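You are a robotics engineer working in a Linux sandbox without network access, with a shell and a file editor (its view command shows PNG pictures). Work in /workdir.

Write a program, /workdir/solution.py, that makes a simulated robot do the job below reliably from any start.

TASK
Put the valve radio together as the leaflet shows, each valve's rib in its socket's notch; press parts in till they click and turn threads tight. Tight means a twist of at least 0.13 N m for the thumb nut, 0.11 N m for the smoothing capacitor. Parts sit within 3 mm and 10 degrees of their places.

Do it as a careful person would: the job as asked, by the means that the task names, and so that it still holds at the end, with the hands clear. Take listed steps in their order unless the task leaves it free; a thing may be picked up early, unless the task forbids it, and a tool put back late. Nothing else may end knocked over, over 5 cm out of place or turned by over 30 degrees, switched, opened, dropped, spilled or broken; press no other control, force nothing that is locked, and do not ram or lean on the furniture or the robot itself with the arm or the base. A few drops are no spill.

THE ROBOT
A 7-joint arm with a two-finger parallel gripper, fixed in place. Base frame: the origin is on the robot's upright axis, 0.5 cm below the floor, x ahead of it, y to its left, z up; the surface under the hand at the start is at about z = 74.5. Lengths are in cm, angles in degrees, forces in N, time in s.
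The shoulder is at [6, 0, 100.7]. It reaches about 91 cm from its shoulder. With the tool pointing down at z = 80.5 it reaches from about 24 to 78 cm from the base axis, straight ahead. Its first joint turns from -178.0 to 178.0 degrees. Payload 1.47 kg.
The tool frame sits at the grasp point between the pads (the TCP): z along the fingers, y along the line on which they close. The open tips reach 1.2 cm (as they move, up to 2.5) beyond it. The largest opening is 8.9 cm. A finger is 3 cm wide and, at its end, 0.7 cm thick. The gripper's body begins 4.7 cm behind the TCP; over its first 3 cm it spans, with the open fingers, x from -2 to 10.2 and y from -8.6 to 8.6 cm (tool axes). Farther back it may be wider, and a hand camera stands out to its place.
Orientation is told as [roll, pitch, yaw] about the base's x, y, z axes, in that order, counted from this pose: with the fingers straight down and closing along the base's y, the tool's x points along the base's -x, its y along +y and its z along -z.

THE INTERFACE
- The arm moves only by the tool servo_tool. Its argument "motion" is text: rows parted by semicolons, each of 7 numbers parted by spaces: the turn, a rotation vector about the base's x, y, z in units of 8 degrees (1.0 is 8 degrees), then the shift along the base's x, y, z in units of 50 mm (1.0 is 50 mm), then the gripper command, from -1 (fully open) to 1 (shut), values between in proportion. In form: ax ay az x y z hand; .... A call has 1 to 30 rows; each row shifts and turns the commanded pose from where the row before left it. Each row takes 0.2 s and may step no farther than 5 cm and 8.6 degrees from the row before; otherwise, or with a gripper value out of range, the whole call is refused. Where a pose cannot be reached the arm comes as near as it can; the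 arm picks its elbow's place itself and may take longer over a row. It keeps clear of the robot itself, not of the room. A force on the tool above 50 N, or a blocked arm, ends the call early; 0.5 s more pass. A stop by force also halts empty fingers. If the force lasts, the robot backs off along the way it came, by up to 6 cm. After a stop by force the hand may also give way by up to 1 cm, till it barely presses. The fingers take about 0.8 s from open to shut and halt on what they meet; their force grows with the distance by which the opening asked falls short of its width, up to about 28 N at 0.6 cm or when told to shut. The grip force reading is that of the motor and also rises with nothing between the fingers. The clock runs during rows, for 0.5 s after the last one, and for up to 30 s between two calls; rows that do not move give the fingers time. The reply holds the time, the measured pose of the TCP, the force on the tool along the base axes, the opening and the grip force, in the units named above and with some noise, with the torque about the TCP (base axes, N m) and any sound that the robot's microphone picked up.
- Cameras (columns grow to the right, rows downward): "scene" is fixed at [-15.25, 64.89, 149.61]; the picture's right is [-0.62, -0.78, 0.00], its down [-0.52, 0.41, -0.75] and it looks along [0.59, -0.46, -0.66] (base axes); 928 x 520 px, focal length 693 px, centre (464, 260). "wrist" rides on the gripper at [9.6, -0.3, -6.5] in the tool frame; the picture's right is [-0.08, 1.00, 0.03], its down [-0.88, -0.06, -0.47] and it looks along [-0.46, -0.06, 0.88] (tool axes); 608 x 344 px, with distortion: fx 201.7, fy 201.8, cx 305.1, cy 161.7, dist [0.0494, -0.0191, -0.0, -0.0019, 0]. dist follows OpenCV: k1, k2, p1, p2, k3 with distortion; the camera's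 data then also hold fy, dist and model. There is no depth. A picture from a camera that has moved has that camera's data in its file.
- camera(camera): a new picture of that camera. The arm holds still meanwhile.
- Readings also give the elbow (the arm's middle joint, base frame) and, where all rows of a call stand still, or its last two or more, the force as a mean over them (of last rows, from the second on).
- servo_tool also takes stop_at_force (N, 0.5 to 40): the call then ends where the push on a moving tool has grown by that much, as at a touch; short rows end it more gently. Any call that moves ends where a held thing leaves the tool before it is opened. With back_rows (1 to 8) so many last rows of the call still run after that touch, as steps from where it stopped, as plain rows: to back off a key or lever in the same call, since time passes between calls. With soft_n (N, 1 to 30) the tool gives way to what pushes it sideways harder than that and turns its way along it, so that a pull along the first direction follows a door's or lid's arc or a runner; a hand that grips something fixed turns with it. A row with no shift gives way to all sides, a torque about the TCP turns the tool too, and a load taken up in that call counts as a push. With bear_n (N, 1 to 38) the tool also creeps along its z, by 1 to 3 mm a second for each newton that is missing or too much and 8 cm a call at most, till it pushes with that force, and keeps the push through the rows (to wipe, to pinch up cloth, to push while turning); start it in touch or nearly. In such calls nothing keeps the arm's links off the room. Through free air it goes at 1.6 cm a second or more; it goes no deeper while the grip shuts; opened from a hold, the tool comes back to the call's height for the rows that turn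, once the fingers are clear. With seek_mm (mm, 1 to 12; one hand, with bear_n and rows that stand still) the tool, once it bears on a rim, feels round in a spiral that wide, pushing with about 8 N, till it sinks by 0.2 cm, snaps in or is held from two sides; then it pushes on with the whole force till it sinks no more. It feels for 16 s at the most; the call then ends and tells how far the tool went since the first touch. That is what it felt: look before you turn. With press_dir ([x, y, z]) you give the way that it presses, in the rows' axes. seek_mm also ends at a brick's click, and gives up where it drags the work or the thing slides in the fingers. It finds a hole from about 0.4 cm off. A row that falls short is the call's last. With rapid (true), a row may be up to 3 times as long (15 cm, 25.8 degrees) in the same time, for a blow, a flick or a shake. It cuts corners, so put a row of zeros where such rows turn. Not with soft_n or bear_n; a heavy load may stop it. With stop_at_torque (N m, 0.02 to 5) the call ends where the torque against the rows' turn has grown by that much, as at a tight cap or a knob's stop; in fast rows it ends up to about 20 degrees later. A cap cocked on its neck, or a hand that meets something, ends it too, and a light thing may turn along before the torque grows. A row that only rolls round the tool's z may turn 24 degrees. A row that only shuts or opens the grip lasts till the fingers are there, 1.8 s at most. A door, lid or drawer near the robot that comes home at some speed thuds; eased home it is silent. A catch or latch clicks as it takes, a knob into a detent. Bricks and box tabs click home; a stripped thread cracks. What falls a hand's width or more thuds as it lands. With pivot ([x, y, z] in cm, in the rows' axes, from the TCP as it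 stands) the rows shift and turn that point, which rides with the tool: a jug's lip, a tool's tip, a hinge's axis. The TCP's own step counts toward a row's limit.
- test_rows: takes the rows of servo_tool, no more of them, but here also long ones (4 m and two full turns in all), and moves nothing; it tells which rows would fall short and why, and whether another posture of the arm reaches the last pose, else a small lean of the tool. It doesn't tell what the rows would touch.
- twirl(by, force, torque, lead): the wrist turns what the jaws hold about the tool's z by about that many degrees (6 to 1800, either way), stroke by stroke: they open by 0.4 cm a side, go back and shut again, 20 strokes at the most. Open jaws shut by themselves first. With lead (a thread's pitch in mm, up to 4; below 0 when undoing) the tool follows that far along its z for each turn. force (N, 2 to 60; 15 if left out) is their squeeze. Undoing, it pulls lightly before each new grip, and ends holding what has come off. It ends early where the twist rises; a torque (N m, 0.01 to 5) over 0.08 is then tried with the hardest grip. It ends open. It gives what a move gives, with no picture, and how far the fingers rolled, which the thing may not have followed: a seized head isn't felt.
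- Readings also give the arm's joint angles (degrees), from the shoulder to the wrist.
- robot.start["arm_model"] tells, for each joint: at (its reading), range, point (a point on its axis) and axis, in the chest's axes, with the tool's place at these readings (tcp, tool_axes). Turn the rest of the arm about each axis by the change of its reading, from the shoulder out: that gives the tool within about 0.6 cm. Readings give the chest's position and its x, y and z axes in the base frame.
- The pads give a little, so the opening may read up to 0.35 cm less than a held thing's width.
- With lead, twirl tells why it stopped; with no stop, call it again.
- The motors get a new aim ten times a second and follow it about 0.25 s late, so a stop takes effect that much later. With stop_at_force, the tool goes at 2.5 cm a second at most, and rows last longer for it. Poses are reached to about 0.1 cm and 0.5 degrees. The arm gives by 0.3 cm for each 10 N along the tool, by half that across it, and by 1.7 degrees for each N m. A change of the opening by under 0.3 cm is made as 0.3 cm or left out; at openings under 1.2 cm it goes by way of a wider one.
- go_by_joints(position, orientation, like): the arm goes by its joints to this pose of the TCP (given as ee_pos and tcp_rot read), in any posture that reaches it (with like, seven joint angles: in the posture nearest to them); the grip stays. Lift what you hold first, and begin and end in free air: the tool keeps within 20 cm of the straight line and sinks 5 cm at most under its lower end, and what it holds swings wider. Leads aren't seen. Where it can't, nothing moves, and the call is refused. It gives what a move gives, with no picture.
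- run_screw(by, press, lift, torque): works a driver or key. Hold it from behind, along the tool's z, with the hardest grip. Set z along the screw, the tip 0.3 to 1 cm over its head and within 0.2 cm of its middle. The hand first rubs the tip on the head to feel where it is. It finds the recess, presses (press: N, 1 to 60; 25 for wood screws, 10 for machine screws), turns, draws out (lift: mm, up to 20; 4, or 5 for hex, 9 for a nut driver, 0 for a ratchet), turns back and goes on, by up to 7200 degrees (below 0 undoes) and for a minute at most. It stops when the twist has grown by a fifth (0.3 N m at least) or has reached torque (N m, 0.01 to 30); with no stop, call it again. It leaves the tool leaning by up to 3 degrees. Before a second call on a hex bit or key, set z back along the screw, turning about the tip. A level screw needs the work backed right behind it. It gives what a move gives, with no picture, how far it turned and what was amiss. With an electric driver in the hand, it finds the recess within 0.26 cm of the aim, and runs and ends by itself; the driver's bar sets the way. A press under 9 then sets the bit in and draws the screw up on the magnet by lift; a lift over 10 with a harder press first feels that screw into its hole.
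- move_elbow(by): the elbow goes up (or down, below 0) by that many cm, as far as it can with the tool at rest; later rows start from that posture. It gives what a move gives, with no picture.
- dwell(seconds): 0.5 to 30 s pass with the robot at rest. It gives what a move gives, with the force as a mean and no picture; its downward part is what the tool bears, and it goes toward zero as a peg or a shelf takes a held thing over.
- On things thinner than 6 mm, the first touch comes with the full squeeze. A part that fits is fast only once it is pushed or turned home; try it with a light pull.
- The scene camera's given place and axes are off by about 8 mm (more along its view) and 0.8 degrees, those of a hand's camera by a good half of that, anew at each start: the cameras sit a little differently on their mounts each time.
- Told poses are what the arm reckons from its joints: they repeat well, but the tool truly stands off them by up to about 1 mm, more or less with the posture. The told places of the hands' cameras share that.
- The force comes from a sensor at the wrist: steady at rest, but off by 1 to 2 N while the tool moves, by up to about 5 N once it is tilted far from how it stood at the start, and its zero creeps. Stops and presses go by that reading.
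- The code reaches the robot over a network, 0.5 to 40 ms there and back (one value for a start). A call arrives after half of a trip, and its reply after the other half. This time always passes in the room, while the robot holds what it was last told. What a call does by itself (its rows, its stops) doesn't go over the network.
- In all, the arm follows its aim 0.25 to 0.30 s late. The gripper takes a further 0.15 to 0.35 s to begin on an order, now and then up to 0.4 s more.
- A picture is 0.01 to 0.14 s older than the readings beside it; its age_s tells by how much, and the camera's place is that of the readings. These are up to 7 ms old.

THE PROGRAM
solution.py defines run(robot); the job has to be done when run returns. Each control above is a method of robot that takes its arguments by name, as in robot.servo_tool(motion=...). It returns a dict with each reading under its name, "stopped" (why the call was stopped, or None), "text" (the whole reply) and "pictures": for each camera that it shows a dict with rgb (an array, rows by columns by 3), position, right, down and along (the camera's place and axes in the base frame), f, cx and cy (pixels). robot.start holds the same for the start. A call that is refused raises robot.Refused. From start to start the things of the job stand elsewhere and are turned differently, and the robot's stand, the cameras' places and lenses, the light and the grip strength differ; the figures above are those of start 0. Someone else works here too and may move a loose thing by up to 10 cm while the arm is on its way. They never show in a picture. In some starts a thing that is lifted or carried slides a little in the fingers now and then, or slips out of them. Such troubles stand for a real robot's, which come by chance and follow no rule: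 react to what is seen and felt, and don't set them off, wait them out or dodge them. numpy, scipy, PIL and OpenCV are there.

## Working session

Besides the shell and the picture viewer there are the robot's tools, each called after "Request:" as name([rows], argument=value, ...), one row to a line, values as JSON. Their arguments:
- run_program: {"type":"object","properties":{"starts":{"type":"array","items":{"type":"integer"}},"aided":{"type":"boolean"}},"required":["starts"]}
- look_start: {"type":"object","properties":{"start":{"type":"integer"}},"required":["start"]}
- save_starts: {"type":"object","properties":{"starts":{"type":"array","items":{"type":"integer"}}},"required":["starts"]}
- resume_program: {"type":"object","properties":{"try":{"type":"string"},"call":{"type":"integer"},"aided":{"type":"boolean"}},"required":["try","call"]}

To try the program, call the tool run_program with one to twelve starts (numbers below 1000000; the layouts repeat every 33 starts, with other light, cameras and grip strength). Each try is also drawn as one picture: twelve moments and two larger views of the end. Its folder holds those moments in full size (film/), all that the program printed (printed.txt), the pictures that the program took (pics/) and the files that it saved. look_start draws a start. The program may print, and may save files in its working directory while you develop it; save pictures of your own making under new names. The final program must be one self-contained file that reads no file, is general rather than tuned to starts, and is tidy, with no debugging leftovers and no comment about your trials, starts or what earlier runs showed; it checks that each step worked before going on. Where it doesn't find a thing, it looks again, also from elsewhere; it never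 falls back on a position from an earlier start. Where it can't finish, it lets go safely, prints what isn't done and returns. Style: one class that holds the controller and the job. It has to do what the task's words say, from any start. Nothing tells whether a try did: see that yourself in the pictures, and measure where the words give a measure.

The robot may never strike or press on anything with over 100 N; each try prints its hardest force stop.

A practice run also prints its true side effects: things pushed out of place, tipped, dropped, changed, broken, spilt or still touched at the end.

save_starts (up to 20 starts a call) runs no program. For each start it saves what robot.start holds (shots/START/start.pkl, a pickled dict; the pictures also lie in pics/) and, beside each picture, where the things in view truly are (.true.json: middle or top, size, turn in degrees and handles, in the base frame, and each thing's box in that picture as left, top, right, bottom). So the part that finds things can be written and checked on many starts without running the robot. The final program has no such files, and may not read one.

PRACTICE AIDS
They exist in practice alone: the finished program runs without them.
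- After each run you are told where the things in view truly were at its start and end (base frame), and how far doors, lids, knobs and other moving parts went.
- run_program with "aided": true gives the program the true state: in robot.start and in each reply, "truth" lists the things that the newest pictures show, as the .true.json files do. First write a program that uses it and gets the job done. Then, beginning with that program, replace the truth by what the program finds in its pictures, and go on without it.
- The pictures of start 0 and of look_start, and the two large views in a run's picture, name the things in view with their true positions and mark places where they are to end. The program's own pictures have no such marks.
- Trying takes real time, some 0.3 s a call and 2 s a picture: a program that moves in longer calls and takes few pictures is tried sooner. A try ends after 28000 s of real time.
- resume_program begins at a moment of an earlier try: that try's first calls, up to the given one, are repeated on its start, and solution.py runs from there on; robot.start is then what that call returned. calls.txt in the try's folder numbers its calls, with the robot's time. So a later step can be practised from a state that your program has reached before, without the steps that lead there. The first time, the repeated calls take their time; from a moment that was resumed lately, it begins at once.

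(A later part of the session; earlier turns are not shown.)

```bash
cd /workdir && cat src/c_vision.py src/d_find.py
```

```text
# ---------------------------------------------------------------- seeing

def project(lens, points):
    """The pixels of points given in the camera's frame."""
    k1, k2, p1, p2, k3 = lens.dist
    depth = np.maximum(points[..., 2], 1e-3)
    x, y = points[..., 0] / depth, points[..., 1] / depth
    r = x * x + y * y
    held = np.minimum(r, lens.rim)
    gain = 1 + held * (k1 + held * (k2 + held * k3))
    near = r <= lens.rim
    u = x * gain + near * (2 * p1 * x * y + p2 * (r + 2 * x * x))
    v = y * gain + near * (2 * p2 * x * y + p1 * (r + 2 * y * y))
    return np.stack([u, v], -1) * lens.focal + lens.centre


def lens_of(data):
    height, width = data["rgb"].shape[:2]
    lens = Record(focal=np.array([data["f"], data.get("fy", data["f"])]),
                  centre=np.array([data["cx"], data["cy"]]), size=np.array([width, height]),
                  dist=np.array(data.get("dist", np.zeros(5))))
    radius = np.linspace(0, 3, 300)
    bent = radius * np.polyval([*lens.dist[[4, 1, 0]], 1], radius ** 2)
    lens.rim = radius[np.cumprod(np.gradient(bent, radius) > 0.6) > 0][-1] ** 2
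    pixels = np.stack(np.meshgrid(np.arange(1.5, width, 4), np.arange(1.5, height, 4)), -1)
    flat = (pixels - lens.centre) / lens.focal
    flat = unit(flat) * np.interp(norm(flat), np.maximum.accumulate(bent), radius)[..., None]
    lens.rays = np.dstack([flat, np.ones(flat.shape[:2])])
    return lens


def in_frame(lens, points, border=2):
    pixels = project(lens, points)
    ahead = np.hypot(points[..., 0], points[..., 1]) < points[..., 2] * np.sqrt(lens.rim)
    return ahead & np.all((pixels >= border) & (pixels <= lens.size - 1 - border), -1)


def read(image, pixels):
    """The image's values at a two-dimensional array of pixels."""
    return cv2.remap(image, pixels.astype(np.float32), None, cv2.INTER_LINEAR,
                     borderMode=cv2.BORDER_REPLICATE)


def cone_hits(cones, origin, rays):
    x, y, r0, z0, r1, z1 = cones.T
    slope = (r1 - r0) / (z1 - z0)
    dx, dy, dz = rays.T[..., None]
    x, y, radius = origin[0] - x, origin[1] - y, r0 + slope * (origin[2] - z0)
    a = dx * dx + dy * dy - (slope * dz) ** 2
    b = x * dx + y * dy - radius * slope * dz
    with np.errstate(invalid="ignore", divide="ignore"):
        root = np.sqrt(b * b - a * (x * x + y * y - radius * radius))
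        depth = np.stack([-b - root, -b + root]) / a
        z = origin[2] + depth * dz
        return np.where((depth > 0) & ((z - z0) * (z - z1) <= 0), depth, np.inf).min(0)


def box_hits(boxes, origin, rays):
    enter, leave = 0.0, np.inf
    for axis in range(3):
        rate = 1 / (rays[:, axis, None] + 1e-12)
        middle, half = (boxes[:, axis] - origin[axis]) * rate, boxes[:, 3 + axis] * np.abs(rate)
        enter, leave = np.maximum(enter, middle - half), np.minimum(leave, middle + half)
    return np.where(enter < leave, enter, np.inf)


def cast(scene, rays):
    """Depth, paint and owner of what rays meet in a scene of (model, pose in the camera)."""
    depth = np.full(len(rays), np.inf)
    paint, owner = np.zeros(len(rays), int), np.full(len(rays), -1)
    for number, (model, pose) in enumerate(scene):
        back = inv(pose)
        origin, local = back[:3, 3], rays @ back[:3, :3].T
        hull = np.r_[model.middle, model.high - model.middle + 0.1][None]
        near = np.flatnonzero(box_hits(hull, origin, local)[:, 0] < depth)
        if len(near):
            hits = np.c_[cone_hits(model.cone, origin, local[near]),
                         box_hits(model.box, origin, local[near])]
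            paints = np.r_[model.cone_paint, model.box_paint]
            hits[:, paints == PAINT["glass"]] = np.inf
            front = hits.min(1) < depth[near]
            near, hits = near[front], hits[front]
            depth[near], owner[near] = hits.min(1), number
            paint[near] = paints[hits.argmin(1)]
    return depth, paint, owner


def outline(model, eye):
    """Points and tangents on a model's creases and on its silhouette from an eye point."""
    points, tangents = [model.points], [model.tangents]
    for x, y, r0, z0, r1, z1 in model.cone[np.abs(model.cone[:, 5] - model.cone[:, 3]) > 0.1]:
        away = np.hypot(eye[0] - x, eye[1] - y)
        radius = r0 + (r1 - r0) / (z1 - z0) * (eye[2] - z0)
        if abs(radius) < away:
            share = np.linspace(0, 1, int(np.hypot(r1 - r0, z1 - z0) / model.spacing) + 3)[1:-1]
            for side in (-1, 1):
                angle = np.arctan2(eye[1] - y, eye[0] - x) + side * np.arccos(radius / away)
                out = np.array([np.cos(angle), np.sin(angle), 0])
                a, b = out * r0 + (x, y, z0), out * r1 + (x, y, z1)
                points.append(a + share[:, None] * (b - a))
                tangents.append(np.tile(unit(b - a), (len(share), 1)))
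    return np.concatenate(points), np.concatenate(tangents)


def visible_edges(lens, model, pose, others, palette):
    """The model's edges that should show as a change of colour."""
    points, tangents = outline(model, inv(pose)[:3, 3])
    keep = in_frame(lens, apply(pose, points), 6)
    points, tangents = points[keep], tangents[keep] @ pose[:3, :3].T
    seen = apply(pose, points)
    pixel = unit(np.cross(seen, tangents)) * norm(seen)[:, None] / lens.focal[0]
    scene = [(model, pose)] + others
    sides = [cast(scene, seen + pixel * step) for step in (-0.06, 0.06)]
    nearest = np.minimum(sides[0][0], sides[1][0])
    before, after = sides[0][1], sides[1][1]
    keep = (np.abs(nearest - 1) * norm(seen) < 0.25) & (palette.trust[before, after] > 0)
    keep = np.flatnonzero(keep & (norm(np.cross(unit(seen), unit(tangents))) > 0.25))
    for step, paint in ((-1.2, before), (1.2, after)):
        keep = keep[cast(scene, seen[keep] + pixel[keep] * step)[1] == paint[keep]]
    seen = seen[keep]
    pixels = project(lens, seen)
    along = unit(project(lens, seen + 0.01 * tangents[keep]) - pixels)
    across = along[:, ::-1] * (1, -1)
    across *= np.sign(np.sum((project(lens, seen + pixel[keep]) - pixels) * across, 1))[:, None]
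    return Record(points=points[keep], pixels=pixels, along=along, across=across,
                  before=before[keep], after=after[keep])


def find_edges(image, edges, palette, reach):
    """Looks across each expected edge for its change of colour; notes where and how clear it is."""
    steps = np.arange(-reach - 2, reach + 2.1, 0.5)
    line = edges.pixels[:, None] + edges.across[:, None] * steps[:, None]
    colours = sum(read(image, line + edges.along[:, None] * side) for side in (-1, 0, 1)) / 3
    profile = np.einsum("nsc,nc->ns", colours, palette.change[edges.before, edges.after])
    slope = ndimage.gaussian_filter1d(profile, 1.6, axis=1, order=1, mode="nearest") * 2
    edges.trust = palette.trust[edges.before, edges.after]
    slope = np.where(edges.trust[:, None] < 1, np.abs(slope), slope)
    left, middle, right = slope[:, 3:-5], slope[:, 4:-4], slope[:, 5:-3]
    peaks = np.where((middle >= left) & (middle > right), np.clip(middle, 0, 0.25), 0)
    best = (np.arange(len(peaks)), (peaks * (1 - 0.5 * (steps[4:-4] / reach) ** 2)).argmax(1))
    bend = np.maximum(2 * middle[best] - left[best] - right[best], 1e-6)
    offset = steps[4:-4][best[1]] + np.clip(0.25 * (right[best] - left[best]) / bend, -0.3, 0.3)
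    edges.found = edges.pixels + edges.across * offset[:, None]
    edges.weight = np.clip((peaks[best] - 0.03) / 0.08, 0, 1)


def fit_edges(pictures, model, place, others, spread, palette, reaches=(6, 3, 2)):
    """Finds the numbers x for which place(x, picture) lays the model's edges on the pictures'.

    spread tells how far each number may stray from zero; others holds, for each picture, the
    things that may hide the model. Gives x, the share of edges found and the doubt left in x.
    """
    spread = np.asarray(spread, float)
    x = np.zeros(len(spread))
    for reach in reaches:
        views = []
        for picture, scene in zip(pictures, others):
            edges = visible_edges(picture.lens, model, place(x, picture), scene, palette)
            if len(edges.points):
                find_edges(picture.image, edges, palette, reach)
                views.append((picture, edges))
        if sum(len(edges.points) for _, edges in views) < 8:
            return Record(x=x, support=0.0, doubt=spread, views=views)
        trust = np.concatenate([edges.trust for _, edges in views])
        clarity = np.concatenate([edges.weight for _, edges in views]) * trust

        def misses(values):
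            return np.concatenate([
                np.sum((project(p.lens, apply(place(values, p), e.points)) - e.found) * e.across, 1)
                for p, e in views])

        miss = misses(x)
        slopes = np.array([misses(x + step) - miss for step in np.diag(spread * 1e-3)]).T * 1e3
        move = np.zeros(len(x))
        for width in np.geomspace(reach, max(0.6, reach / 4), 8):
            weight = clarity / (1 + ((miss + slopes @ move) / width) ** 2) ** 2
            stiffness = slopes.T @ (slopes * weight[:, None]) + np.eye(len(x))
            move = -np.linalg.solve(stiffness, slopes.T @ (weight * miss) + x / spread)
        x = x + move * spread
    support = np.sum(clarity / (1 + (misses(x) / 1.2) ** 4)) / (trust.sum() + 3)
    return Record(x=x, support=support, doubt=np.sqrt(np.diag(inv(stiffness))) * spread, views=views)


def palette_of(colours):
    """For each pair of paints, the mix of channels that tells them apart, and how well it does.

    Between paints that look alike, any step of brightness will do, but is trusted less.
    """
    shade = colours * np.diff(RANGES[:, 0]) * 0.28
    scatter = shade[:, :, None] * shade[:, None] + 8.0 ** 2 * np.eye(3) + 8.0 ** 2
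    step = colours[None] - colours[:, None]
    change = np.linalg.solve(scatter[None] + scatter[:, None], step[..., None])[..., 0]
    contrast = np.sqrt(np.sum(change * step, -1))
    change /= np.maximum(contrast, 1e-3)[..., None] ** 2
    change[contrast < 1.1] = 1 / 150
    trust = np.where(contrast < 1.1, 0.25, 1.0) * (1 - np.eye(len(colours)))
    exact = np.array([{"mixed": 0, "anode": 0.3}.get(paint, 1) for paint in PAINTS])
    trust *= np.outer(exact, exact)
    return Record(colours=colours, change=change, contrast=contrast * (trust > 0), trust=trust)


def sample(picture, image, points):
    """An image's values at points of the room, and whether the picture shows those points."""
    seen = apply(inv(picture.pose), points)
    pixels = project(picture.lens, seen)
    ahead = np.hypot(seen[..., 0], seen[..., 1]) < seen[..., 2] * np.sqrt(picture.lens.rim)
    return read(image, pixels), ahead & (read(picture.cover, pixels) < points[..., 2] + 1.5)


def plan_view(pictures, images, points, sharpness=8):
    """Blends the images at points of the room, favouring views from straight above."""
    total, weights = 0.0, 1e-12
    for picture, image in zip(pictures, images):
        values, shown = sample(picture, image, points)
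        weight = shown * unit(picture.pose[:3, 3] - points)[..., 2] ** sharpness
        total, weights = total + values.T * weight.T, weights + weight
    return np.ascontiguousarray((total / weights.T).T, np.float32), weights


def level_grid(middle, half, step, height):
    ticks = np.arange(-round(half / step), round(half / step) + 1) * step
    x, y = np.meshgrid(ticks + middle[0], ticks + middle[1])
    return np.stack([x, y, 0 * x + height], -1)


def tones(rgb):
    return np.log(np.float32(rgb) + 20) @ TONE_MIX


def true_colours(rgb, gain):
    """The colours without their cast. A channel that is burnt out counts as the brightest."""
    colours = (np.float32(rgb) + 20) * gain - 20
    burnt = np.clip((np.float32(rgb) - 245) / 8, 0, 1)
    return colours + burnt * (colours.max(-1, keepdims=True) - colours)


def commonest(colours):
    """The colour that most of the colours are near to."""
    colours = colours[::len(colours) // 600 + 1]
    shades = tones(colours) / (0.2, 0.03, 0.04)
    near = norm(shades[:, None] - shades) < 1
    return np.median(colours[near[near.sum(1).argmax()]], 0)


def spot_chassis(pictures, middle, table_height, palette):
    """The rough pose of the chassis, by its pattern from above, and how well that matches."""
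    step = 0.5
    x, y = np.meshgrid(np.arange(-17.5, 17.6, step), np.arange(-9.5, 9.6, step))
    rays = np.c_[x.ravel(), y.ravel(), np.full(x.size, -200.0)]
    paints = cast([(MODELS["chassis"], shift(-204 * Z) @ grow(0.975))], rays)[1].reshape(x.shape)
    pattern = cv2.GaussianBlur(tones(palette.colours[paints]), None, 1.2)
    grid = level_grid(middle, 90, step, table_height + DECK)
    plan = cv2.GaussianBlur(tones(plan_view(pictures, [p.image for p in pictures], grid)[0]), None, 1.2)
    plan, pattern = (image - cv2.GaussianBlur(image, None, 5) for image in (plan, pattern))
    grain = np.float32(np.indices(plan.shape).sum(0) % 2) * 0.04  # keeps blank areas from matching
    centre, found = len(grid) // 2, []
    for angle in range(0, 360, 4):
        spun = cv2.warpAffine(plan, cv2.getRotationMatrix2D((centre, centre), angle, 1), None) + grain
        _, score, _, corner = cv2.minMaxLoc(cv2.matchTemplate(spun, pattern, cv2.TM_CCOEFF_NORMED))
        offset = (np.array(corner) - centre) * step + (17.5, 9.5)
        found.append((score, shift([*middle[:2], table_height]) @ turn(Z, angle) @ shift([*offset, 0])))
    return max(found, key=lambda entry: entry[0])


def spot_leaflet(pictures, chassis):
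    """The leaning sheet behind the chassis: the plane on which the pictures agree best."""
    u, v = np.meshgrid(np.arange(-60.0, 61), np.arange(1.0, 31))
    sheet = np.stack([u, v, 0 * u], -1)
    greys = [cv2.GaussianBlur(tones(picture.image)[..., 0], None, 1.5) for picture in pictures]

    def judge(angle, gap):
        pose = chassis @ shift(gap * Y) @ turn(Z, angle) @ turn(X, 60)
        prints = []
        for picture, grey in zip(pictures, greys):
            values, shown = sample(picture, grey, apply(pose, sheet))
            prints.append(np.tanh(8 * (values - cv2.GaussianBlur(values, None, 2))) * shown)
        agreement = sum(a * b for a, b in itertools.combinations(prints, 2)).mean(0)
        agreement = ndimage.gaussian_filter1d(ndimage.uniform_filter1d(agreement, 43), 2)
        return agreement.max(), angle, gap, pose @ shift(u[0, agreement.argmax()] * X)

    def best(angles, gaps):
        return max(map(judge, *combos(angles, gaps)), key=lambda entry: entry[0])

    _, angle, gap, _ = best(range(-44, 45, 4), np.arange(12, 48, 1.2))
    score, _, _, pose = best(angle + np.arange(-4, 5), gap + np.arange(-1.2, 1.3, 0.3))
    return score, pose


def likeness_chart(table):
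    """For each paint and each colour code, from 0 to 1: how well they suit each other."""
    shades = tones(combos(*[range(2, 256, 4)] * 3).T)

    def within(low, high):
        depth = np.minimum(shades - low, high - shades) / np.float32([0.3, 0.07, 0.1])
        return np.clip(depth + 0.5, 0, 1).prod(1)

    bare = within(tones(table) - (0.5, 0.045, 0.06), tones(table) + (0.2, 0.045, 0.09))
    return np.float32([bare] + [within(*ranges.T) for ranges in RANGES[1:]])


def colour_codes(colours):
    return np.int32(np.clip(colours / 4, 0, 63)) @ np.int32([4096, 64, 1])


def stencils(kind, pose, step, contrast):
    """For each telling paint of a resting part: its height, and its patch against its surround."""
    model = MODELS[kind]
    grid = level_grid((0, 0), norm(model.high - model.middle) + 1, step, -300)
    depth, paints, _ = cast([(model, shift(-300 * Z) @ pose)], grid.reshape(-1, 3))
    heights, paints = 300 * (1 - depth.reshape(grid.shape[:2])), paints.reshape(grid.shape[:2])
    for paint in np.unique(paints[(contrast[paints] > 0) & (paints > 0)]):
        patch = paints == paint
        away = ndimage.distance_transform_edt(~patch) * step
        ring = (away > 0.35) & (away < 1.1) & (paints != PAINT["mixed"])
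        rim = patch & ~ndimage.binary_erosion(patch)
        weight = np.sqrt(patch.sum()) * np.clip(contrast[paint] - 1, 0.1, 1)
        yield paint, heights[rim].mean(), np.float32(patch / patch.sum() - ring / ring.sum()), weight


def propose(kind, rest, layer, grid, allowed, contrast, count):
    """The likeliest poses of a part; layer(paint, height) gives that paint's likeness on the grid."""
    step = grid[0, 1, 0] - grid[0, 0, 0]
    parts = list(stencils(kind, rest, step, contrast))
    angles, apart = np.arange(0, 360, 4 if kind in LARGE else 15), 50
    if norm(rest[:2, 2]) < 0.1 and kind not in LARGE:
        angles, apart = np.arange(0, HANDLING[kind].repeat if len(MODELS[kind].box) else 1, 22.5), 10
    scores = np.zeros((len(angles),) + grid.shape[:2], np.float32)
    for paint, height, stencil, weight in parts:
        for score, angle in zip(scores, angles):
            spin = cv2.getRotationMatrix2D((len(stencil) // 2,) * 2, -float(angle), 1)
            match = cv2.filter2D(layer(paint, round(height / 0.7) * 0.7), -1,
                                 cv2.warpAffine(stencil, spin, None))
            score += np.log(np.maximum(match, 0) + 0.1) * weight / sum(part[3] for part in parts)
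    scores = (np.exp(scores) - 0.1) * allowed
    for _ in range(count):
        _, row, column = np.unravel_index(scores.argmax(), scores.shape)
        near = norm(grid - grid[row, column]) < 2.5
        here, least = scores[:, near], max(0.1, 0.6 * scores.max())
        for _ in range(4 if kind in ("plug", "clear") or apart < 50 else 2):
            way, at = np.unravel_index(here.argmax(), here.shape)
            if here[way, at] > least:
                yield here[way, at], shift(grid[near][at]) @ turn(Z, angles[way]) @ rest
            here[np.abs(wrap(angles - angles[way])) < apart] = 0
        scores[:, near] = 0


def colours_seen(pictures, model, pose, others):
    """The paints that a model and the table round it should show, and the colours seen there."""
    paints, colours = [], []
    across = np.linspace(-1.1, 1.1, 30) * norm(model.high - model.middle)
    for picture, scene in zip(pictures, others):
        seen = inv(picture.pose) @ pose
        rays = apply(seen, model.middle) + combos(across, across, [0]).T
        _, paint, owner = cast([(model, seen)] + scene, rays)
        keep = in_frame(picture.lens, rays) & (owner <= 0)
        paints.append(paint[keep])
        colours.append(read(picture.image, project(picture.lens, rays)[None])[0, keep])
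    return np.concatenate(paints), np.concatenate(colours)


def agreement(paints, colours, chart):
    """How well the colours suit their paints; large and telling patches count most."""
    total, weights = 0.0, 1e-6
    for paint in set(paints) - {PAINT[name] for name in PALE}:
        codes = colour_codes(colours[paints == paint])
        likes = chart[paint, codes] * (1 - 0.85 * chart[PAINT["table"], codes])
        total, weights = total + likes.mean() * len(likes) ** 0.5, weights + len(likes) ** 0.5
    return total / weights if total else 0.5
```

```bash
cd /workdir && cat src/e_arm.py src/f_motion.py
```

```text
# ---------------------------------------------------------------- the arm and its room

WIDEST = 8.9


def arm_of(start):
    model, chest = start["arm_model"], shift(start["chest position"])
    chest[:3, :3] = np.transpose(start["chest axes"])
    tool = shift(model["tcp"])
    tool[:3, :3] = Rotation.from_matrix(np.transpose(model["tool_axes"])).as_matrix()
    return Record(at=np.array(model["at"]), range=np.array(model["range"]), tool=chest @ tool,
                  points=apply(chest, model["point"]), axes=unit(model["axis"] @ chest[:3, :3].T))


def forward(arm, joints):
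    """The tool's poses, and the joints' points and axes, for rows of joint angles."""
    steps = shift(arm.points) @ turn(arm.axes, joints - arm.at) @ shift(-arm.points)
    links = np.stack(list(itertools.accumulate(steps.swapaxes(0, 1), np.matmul)), 1)
    points = (links[..., :3, :3] @ arm.points[..., None])[..., 0] + links[..., :3, 3]
    return links[:, -1] @ arm.tool, points, (links[..., :3, :3] @ arm.axes[..., None])[..., 0]


def inverse(arm, poses, joints=None):
    """Joint angles with a high elbow for the tool's poses, and which of them are reached."""
    if joints is None:
        wrist = poses[:, :3, 3] - 24.7 * poses[:, :3, 2] - arm.points[0]
        joints = np.tile([0, 0, 0, 110.0, 0, 70, 0], (len(poses), 1))
        joints[:, 0] = heading(wrist)
        joints[:, 1] = np.clip((norm(wrist[:, :2]) - 42) * 1.3, -40, 45)
        joints[:, 3] -= joints[:, 1]
        rest = inv(forward(arm, joints)[0]) @ poses
        joints[:, 6] = heading(np.c_[rest[:, 0, 0] + rest[:, 1, 1], rest[:, 1, 0] - rest[:, 0, 1]])
    joints = np.broadcast_to(joints, (len(poses), 7))
    ease = np.array([1, 1, 0.15, 1, 1, 1, 1])
    for _ in range(22):
        reached, points, axes = forward(arm, joints)
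        error = np.c_[(poses - reached)[:, :3, 3] / 30, np.radians(turn_between(reached, poses))]
        rates = np.concatenate([np.cross(axes, reached[:, None, :3, 3] - points) / 30, axes], 2)
        rates *= ease[:, None]
        effort = np.linalg.solve(rates.swapaxes(1, 2) @ rates + 1e-3 * np.eye(6), error[..., None])
        step = np.degrees(rates @ effort)[..., 0] * ease
        step /= np.maximum(1, np.abs(step).max(1, keepdims=True) / 20)
        joints = np.clip(joints + step, arm.range[:, 0] + 4, arm.range[:, 1] - 4)
    free = (joints[:, 0] < 104) & (joints[:, 3] > 32) & (fold(joints) < 177)
    return joints, free & (np.abs(joints[:, 6]) < 169) & (norm(error) < 2e-3)


def fold(joints):
    """How far the forearm is folded towards the shoulder, which it meets at about 180."""
    return joints[:, 3] + np.maximum(joints[:, [2, 4]], 0) @ (0.45, 0.08)


def strain(joints):
    """How awkward postures are: near a stop, stretched, folded or with a straight wrist."""
    waist, shoulder, _, elbow, twist, wrist, roll = joints.T
    excess = [(50 - elbow) / 15, (elbow - 150) / 15, (abs(twist) - 110) / 30, (20 - wrist) / 30,
              (abs(roll) - 145) / 15, (-30 - shoulder) / 10, (fold(joints) - 169) / 4,
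              (waist + 0.6 * np.maximum(roll - 110, 0) - 97) / 10]
    return np.clip(excess, 0, 2).sum(0)


def arm_balls(arm, joints):
    """Balls that cover the forearm and the wrist."""
    _, points, axes = forward(arm, joints)
    wrist, flange = points[:, 5], points[:, 6]
    balls = [(wrist - axes[:, 4] * back, 6.8) for back in (5, 11, 18, 26, 34)]
    balls += [(wrist + axes[:, 5] * side, 5.5) for side in (-4, 4)]
    balls += [(flange + axes[:, 6] * out, size) for out, size in ((-9.7, 5.5), (-5.7, 5), (-1.5, 4.6))]
    return np.stack([centre for centre, _ in balls], 1), np.array([size for _, size in balls])


def tip(width):
    """How far the finger tips reach beyond the TCP at an opening."""
    return np.sqrt(5.5 ** 2 - (width / 2 - 0.9) ** 2) - 3.0


def hand_balls(width, eye):
    """Balls (x, y, z, radius) in the tool's frame that cover the hand and its camera."""
    width = min(width, WIDEST)
    finger = [(x, 0.35, -z, 0.36) for x in (-1.2, -0.4, 0.4, 1.2) for z in (0.3, 1.1, 1.9, 2.7)]
    finger += [(x * side, *ball) for side in (-1, 1) for x, ball in
               ((0.8, (0.7, -3.7, 0.75)), (0.8, (1.3, -4.8, 1.0)), (0.5, (2.6, -6.1, 1.3)))]
    half = [ball + (0, width / 2, tip(width), 0) for ball in np.array(finger)]
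    half += [(0, 0.3 * width + 4, tip(width) - 8.3, 1.8), (0, 2.2, -6.8, 2.2), (0, 2.8, -9.5, 3)]
    case = eye + (0.6, 0, -1)
    half += [(-4.4, 0.8, z, 1.5) for z in (-8.8, -10.5, -12.2)] + [(0, 3.3, -6.6, 1.9)]
    middle = [(0, 0, -6.8, 2.2), (0, 0, -10.5, 3.6), (0, 0, -13, 4.4), (0, -5.3, -17, 1.3)]
    middle += [(2.6, 0, -6.6, 1.9), (5, 0, -7.4, 2), (*case, 2.9)]
    middle += [(*(case + ((3.5, 0, -14) - case) * share), 1.6) for share in (0.35, 0.6, 0.85)]
    return np.concatenate([half, np.array(half) * (1, -1, 1, 1), middle])


def hand_model(width):
    """The fingers and the palm, a little too large, as they hide things from the camera."""
    pieces, end = brick("mixed", 5, 12, -14, -4.6), tip(width)
    for side in (-1, 1):
        pieces += brick("mixed", 3.4, 1.4, end - 3.2, end + 0.2, (0, side * (width / 2 + 0.55)))
        pieces += brick("mixed", 3.6, 2.4, end - 5, end - 2.8, (0, side * (width / 2 + 1.05)))
        pieces += brick("mixed", 3.6, 4.6, -9, end - 4.4, (0, side * (width / 2 + 1.9)))
    return solid(pieces, 1)


def box_gap(offsets, half):
    out = np.abs(offsets) - half
    return norm(np.maximum(out, 0)) + np.minimum(out.max(-1), 0)


def gap_to(model, points, sizes):
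    """The room between balls, given in a model's frame, and that model."""
    gaps = box_gap(points - model.middle, model.high - model.middle) - sizes
    near = gaps < 2.5
    if near.any():
        close = points[near][:, None]
        x, y, r0, z0, r1, z1 = model.cone[model.cone[:, 5] - model.cone[:, 3] > 0.05].T
        round_ = np.stack([np.hypot(close[..., 0] - x, close[..., 1] - y),
                           close[..., 2] - (z0 + z1) / 2], -1)
        pieces = np.c_[box_gap(close - model.box[:, :3], model.box[:, 3:]),
                       box_gap(round_, np.c_[np.maximum(r0, r1), (z1 - z0) / 2])]
        gaps[near] = np.minimum(pieces.min(1) - np.broadcast_to(sizes, near.shape)[near], 2.5)
    return gaps


# ---------------------------------------------------------------- the job

class RadioBuilder:
    """Holds the controller and the job. A step that goes wrong raises RuntimeError."""

    def __init__(self, robot):
        self.robot, self.state = robot, robot.start
        self.arm = arm_of(robot.start)
        self.shoulder = self.arm.points[0]
        self.lens = lens_of(robot.start["pictures"]["wrist"])
        self.eye_told = inv(self.tool) @ self.camera_pose(robot.start["pictures"]["wrist"])
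        self.eye_fix = np.eye(4)
        self.gain = np.ones(3, np.float32)
        self.palette = palette_of(COLOURS)
        self.table, self.scale, self.unknown_height = 74.5, 0.975, 30.0
        self.things, self.held, self.width = [], None, WIDEST
        self.aim, self.sounds = self.tool, ""
        self.setbacks, self.dice = 0, np.random.default_rng(0)
        self.bound_for, self.failures = self.tool, []
        self.lost, self.doubts = None, []
        self.felt_offset = 0.0  # how much higher things are felt than they are seen

    # ---- readings

    @property
    def tool(self):
        pose = shift(self.state["ee_pos"])
        pose[:3, :3] = Rotation.from_euler("xyz", self.state["tcp_rot"], degrees=True).as_matrix()
        return pose @ DOWN

    @property
    def joints(self):
        return np.array(self.state["joint angles"], float)

    @property
    def eye(self):
        return self.eye_told @ self.eye_fix

    @staticmethod
    def camera_pose(data):
        pose = shift(data["position"])
        pose[:3, :3] = np.c_[data["right"], data["down"], data["along"]]
        return pose

    # ---- planning

    def room(self, points, sizes, ignore=(), slack=0.0):
        """The least room that rows of balls have; the table may be nearer by the slack."""
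        gaps = points[..., 2] - sizes - self.table - self.unknown_height + slack
        low, high = points.min((0, 1)) - 10, points.max((0, 1)) + 10
        for thing in self.things:
            model = MODELS[thing.kind]
            middle = apply(thing.pose, model.middle * self.scale)
            far = norm(middle - np.clip(middle, low, high)) > norm(model.high - model.middle)
            if not (far or thing is self.held or any(thing is other for other in ignore)):
                local = apply(inv(thing.pose @ grow(self.scale)), points)
                gaps = np.minimum(gaps, gap_to(model, local, sizes / self.scale) * self.scale)
        return gaps.min(1)

    def hand_room(self, poses, width=None, ignore=(), slack=0.0):
        """The room round the hand at poses; all but the fingers' ends are given some to spare."""
        balls = hand_balls(self.width if width is None else width, self.eye[:3, 3])
        points = balls[:, :3] @ poses[:, :3, :3].swapaxes(1, 2) + poses[:, None, :3, 3]
        sizes = balls[:, 3] + 0.3 * (balls[:, 3] > 1.2)
        column = norm(points[..., :2] - self.shoulder[:2]) - sizes - 9.5
        return np.minimum(self.room(points, sizes, ignore, slack), column.min(1))

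    def load_room(self, poses, slack):
        if self.held is None:
            return np.full(len(poses), np.inf)
        points = MODELS[self.held.kind].points
        points = apply(self.held.grip, points[::len(points) // 70 + 1] * self.scale)
        points = points @ poses[:, :3, :3].swapaxes(1, 2) + poses[:, None, :3, 3]
        return self.room(points, 0.0, slack=slack)

    def arm_room(self, joints):
        return self.room(*arm_balls(self.arm, joints)) - 1.0

    def body_room(self, poses, joints, slack=0.0):
        return np.min([self.hand_room(poses, slack=slack), self.load_room(poses, slack),
                       self.arm_room(joints)], 0)

    def choose(self, poses, costs, room_of, need, wish=1.5, back=0.0, most_roll=180.0):
        """The cheapest of the tool's poses that has room and is within reach, or None.

        The arm must also be able to draw back from it by as much as is asked. After setbacks
        the choice is varied, so that what failed is not simply done again.
        """
        costs = costs + 0.3 * self.setbacks * self.dice.random(len(costs))
        for failed in self.failures:
            alike = np.abs(np.sum(poses[:, :3, 1:3] * failed[:3, 1:3], 1)).min(1) > 0.95
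            costs = costs + 2.0 * (alike & (distance(poses, failed) < 6))
        best, order = None, np.argsort(costs)
        for first in range(0, len(order), 150):
            batch = order[first:first + 150]
            if costs[batch[0]] >= (best.cost if best else np.inf):
                break
            room = room_of(poses[batch])
            batch, room = batch[room > need], room[room > need]
            if not len(batch):
                continue
            joints, reached = inverse(self.arm, poses[batch])
            if back:
                reached &= inverse(self.arm, poses[batch] @ shift(-back * Z), joints)[1]
            reached &= (self.arm_room(joints) > 0.5) & (np.abs(joints[:, 6]) < most_roll)
            total = costs[batch] + strain(joints) + np.abs(joints - self.joints).max(1) / 300
            total += np.where(reached, 2 * np.clip((wish - room) / (wish - need), 0, 1) ** 2, np.inf)
            at = total.argmin()
            if total[at] < (best.cost if best else np.inf):
                best = Record(index=batch[at], pose=poses[batch[at]], joints=joints[at], cost=total[at])
        return best

    # ---- moving

    def command(self, control, **arguments):
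        """Runs one of the robot's controls; tells why it was stopped, if it was."""
        try:
            self.state = getattr(self.robot, control)(**arguments)
        except self.robot.Refused as refusal:
            raise RuntimeError(f"{control} was refused: {refusal}") from refusal
        self.aim = self.tool
        self.sounds += str(self.state.get("heard") or "")
        return self.state["stopped"]

    def run_rows(self, rows, jaw=None, **options):
        """Sends rows of turn (degrees) and shift (cm); tells why they stopped, if they did."""
        jaw = (1.0 if self.held else 1 - 2 * self.width / WIDEST) if jaw is None else jaw
        aim = self.aim
        for first in range(0, len(rows), 30):
            text = "; ".join(" ".join(f"{value:.5f}" for value in (*row[:3] / 8, *row[3:] / 5, jaw))
                             for row in rows[first:first + 30])
            if self.command("servo_tool", motion=text, **options):
                return self.state["stopped"]
        for row in rows:
            aim = shift(row[3:]) @ turned(aim, row[:3])
        # Rows count from the commanded pose, round which the readings scatter.
        if distance(aim, self.tool) < 0.2 and norm(turn_between(aim, self.tool)) < 1:
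            self.aim = blend(aim, self.tool, 0.3)
        return None

    def stay(self, count=1, **options):
        return self.run_rows([np.zeros(6)] * count, **options)

    def rows_through(self, goals, step=4.0, swing=8.0):
        rows = []
        for a, b in zip([self.aim] + goals, goals):
            whole = np.r_[turn_between(a, b), (b - a)[:3, 3]]
            count = int(max(norm(whole[:3]) / swing, norm(whole[3:]) / step)) + 1
            rows += [whole / count] * count
        return rows

    def glide(self, *goals, step=4.0):
        """Moves in straight lines through free air."""
        if self.run_rows(self.rows_through(list(goals), step)):
            raise RuntimeError(f"a move was stopped: {self.state['stopped']}")
        if distance(goals[-1], self.tool) > 1.0 or norm(turn_between(goals[-1], self.tool)) > 4:
            raise RuntimeError("a move fell short")

    def lack_of_room(self, joints):
        """How much room a way through these postures lacks. Away from its ends it is to pass
        over whatever may stand on the table."""
        poses = forward(self.arm, joints)[0]
        room = self.body_room(poses, joints)
        need = np.min([room[end] - 0.25 + distance(poses, poses[end]) / 12 for end in (0, -1)], 0)
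        lack = (np.minimum(need, 1.8) - room).max()
        abroad = np.min([norm((poses - poses[end])[:, :2, 3]) for end in (0, -1)], 0) > 9
        if abroad.any() and lack < 1:
            slack = min(0.0, self.unknown_height - 7)
            return max(lack, -self.body_room(poses[abroad], joints[abroad], slack).min())
        return lack

    def raised(self, pose, height):
        """The pose lifted till the hand and its load are that high over the table."""
        lowest = (apply(pose, hand_balls(self.width, self.eye[:3, 3])[:, :3])[:, 2] - 1.5).min()
        if self.held:
            points = apply(pose @ self.held.grip, MODELS[self.held.kind].points * self.scale)
            lowest = min(lowest, points[:, 2].min())
        rise = max(0.0, self.table + height - lowest)
        out = (pose[:3, 3] - 24.7 * pose[:3, 2] - self.shoulder) * (1, 1, 0)
        return shift(rise * (Z - 0.3 * (norm(out) > 62) * unit(out))) @ pose

    def lifts(self, pose, joints):
        """Postures, from low to high, by way of which the arm can come to a pose or leave it."""
        poses = np.array([pose @ shift(-6 * Z), *(self.raised(pose, up) for up in (9, 14, 20, 28))])
        postures, reached = inverse(self.arm, poses, joints)
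        reared = [joints - (0, angle, 0, 0, 0, 0, 0) for angle in (10, 22, 40)
                  if joints[1] - angle > -40]
        return [joints, *postures[reached], *reared, np.r_[joints[0], 0, 0, 95, joints[4:]]]

    def swing(self, a, b):
        """Goes from one posture to another, in parts if the tool would swing wide or sag."""
        poses = forward(self.arm, np.linspace(a, b, int(norm(a - b) / 12) + 3))[0]
        places = poses[:, :3, 3]
        if np.abs(a - b).max() < 0.5:
            return
        if self.held:
            self.glide(*poses[1:])
        elif (norm(places - np.linspace(places[0], places[-1], len(places))).max() > 13
              or places[:, 2].min() < places[[0, -1], 2].min() - 3):
            self.swing(a, (a + b) / 2)
            self.swing((a + b) / 2, b)
        else:
            angles = Rotation.from_matrix((poses[-1] @ DOWN)[:3, :3]).as_euler("xyz", degrees=True)
            try:
                self.command("go_by_joints", position=places[-1].tolist(),
                             orientation=angles.tolist(), like=b.tolist())
            except RuntimeError:
                self.glide(*poses[1:])
            if self.state["stopped"]:
                raise RuntimeError(f"a move was stopped: {self.state['stopped']}")
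        if np.abs(self.joints - b)[3:].max() > 15: log("POSTURE", b, self.joints)  #dev

    def level_ways(self, goal, joints):
        """Ways, from low to high, that rise, go across and come down: their poses and postures."""
        shares = np.linspace(0, 1, int(norm(joints - self.joints) / 12) + 2)
        swung = forward(self.arm, np.linspace(self.joints, joints, len(shares)))[0]
        for height, bulge in itertools.product((0, 8, 11, 14, 17), (0, 1)):
            a, b = self.raised(self.tool, height), self.raised(goal, height)
            bow = (swung - np.linspace(swung[0], swung[-1], len(shares)))[:, :3, 3] * (1, 1, 0)
            across = swung.copy()
            across[:, :3, 3] = np.linspace(a, b, len(shares))[:, :3, 3] + bulge * bow
            poses = np.array([self.tool, a, *across[1:-1], b, goal])
            seeds = self.joints + np.outer([0, *shares, 1], joints - self.joints)
            postures, reached = inverse(self.arm, poses, seeds)
            if reached[1:].all() and np.abs(postures - seeds).max() < 40:
                yield list(poses[1:]), postures

    def joint_ways(self, goal, joints):
        """Ways, the shortest first, from posture to posture."""
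        routes = np.array([(self.joints, a, b, joints) for a, b in itertools.product(
            self.lifts(self.tool, self.joints), self.lifts(goal, joints))])
        for route in routes[np.argsort(norm(np.diff(routes, axis=1)).sum(1))]:
            yield None, route

    def travel(self, goal, joints):
        """Takes the tool to a pose in free air, in about that posture. A load is carried low."""
        self.bound_for, joints = goal, inverse(self.arm, goal[None], joints)[0][0]
        ways, change, best = self.joint_ways(goal, joints), np.abs(joints - self.joints), (1.0,)
        if self.held or (change.max() < 75 and change[2] < 15):
            ways = itertools.chain(self.level_ways(goal, joints), ways)
        for poses, route in ways:
            lack = self.lack_of_room(np.concatenate([np.linspace(a, b, int(norm(a - b) / 3) + 2)
                                                     for a, b in zip(route, route[1:])]))
            best = (lack, poses, route) if lack < best[0] else best
            if lack < 0:
                break
        if len(best) == 1:
            raise RuntimeError("there is no free way for the arm")
        if best[0] > 0: log("TIGHT WAY", best[0])  #dev
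        _, poses, route = best
        if poses:
            self.glide(*poses)
        else:
            for a, b in zip(route, route[1:]):
                self.swing(a, b)

    # ---- looking

    def snap(self):
        """A picture of the hand camera, with a mask of what the fingers leave open."""
        data = self.robot.camera(camera="wrist")["pictures"]["wrist"]
        picture = Record(lens=self.lens, rgb=data["rgb"], told=self.camera_pose(data),
                         hand=hand_model(self.state["opening"]))
        return self.develop(picture)

    def develop(self, picture):
        """Applies the camera's mount and colour cast, and notes how high what hides the table is."""
        picture.pose = picture.told @ self.eye_fix
        picture.image = true_colours(picture.rgb, self.gain)
        scene = [(picture.hand, inv(self.eye))] + [self.shown(picture, thing) for thing in self.things
                                                   if thing.kind in ("chassis", "leaflet")]
        rays = self.lens.rays.reshape(-1, 3)
        depth, _, owner = cast(scene, rays)
        heights = apply(picture.pose, rays * np.minimum(depth, 999)[:, None])[:, 2]
        cover = np.float32(np.select([owner < 0, owner == 0], [0, 9999], heights))
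        cover = cv2.resize(cover.reshape(self.lens.rays.shape[:2]), self.lens.size)
        picture.cover = np.pad(cover[2:-2, 2:-2], 2, constant_values=9999)
        return picture

    def shown(self, picture, thing):
        return MODELS[thing.kind], inv(picture.pose) @ thing.pose @ grow(self.scale)

    def viewpoint(self, target, away, bearing=0.0, slant=0.0, spin=None):
        """A pose for looking at a point from about that distance, bearing and slant, or None."""
        more, swerve, tilt, roll = combos((0, 3, 7, 12), (0, -18, 18, -36, 36),
                                          (0, -18, 18, -36, 36), range(0, 360, 30))
        cameras = (shift(target) @ turn(Z, bearing) @ turn(Y, slant + tilt) @ turn(X, swerve)
                   @ shift((away + more)[:, None] * Z) @ turn(Z, roll) @ DOWN @ turn(X, -5))
        poses = cameras @ inv(self.eye)
        costs = more / 5 + np.hypot(swerve, tilt) / 20 + (lean(-poses[:, :3, 2]) / 60) ** 2
        if spin is not None:
            costs += np.abs(wrap(heading(poses[:, :3, 0]) - spin)) / 60
        return self.choose(poses, costs, self.hand_room, 1.5, 2.4)

    def look_from(self, viewpoint):
        if viewpoint is None:
            raise RuntimeError("there is no place to look from")
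        self.travel(viewpoint.pose, viewpoint.joints)
        self.stay()
        return self.snap()

    def look_at(self, *view):
        return self.look_from(self.viewpoint(*view))

    def looks(self, views):
        """The pictures from those of the views that are within reach."""
        return list(map(self.look_from, filter(None, itertools.starmap(self.viewpoint, views))))

    def around(self, picture, thing):
        """What may hide a thing in a picture, or lie behind it."""
        others = [other for other in self.things if other is not thing and other is not self.held
                  and norm(self.middle(other) - thing.pose[:3, 3]) < 40]
        scene = [self.shown(picture, other) for other in others]
        if self.held and self.held is not thing:
            scene.append((MODELS[self.held.kind], inv(self.eye) @ self.held.grip @ grow(self.scale)))
        return scene + [(picture.hand, inv(self.eye))]
```

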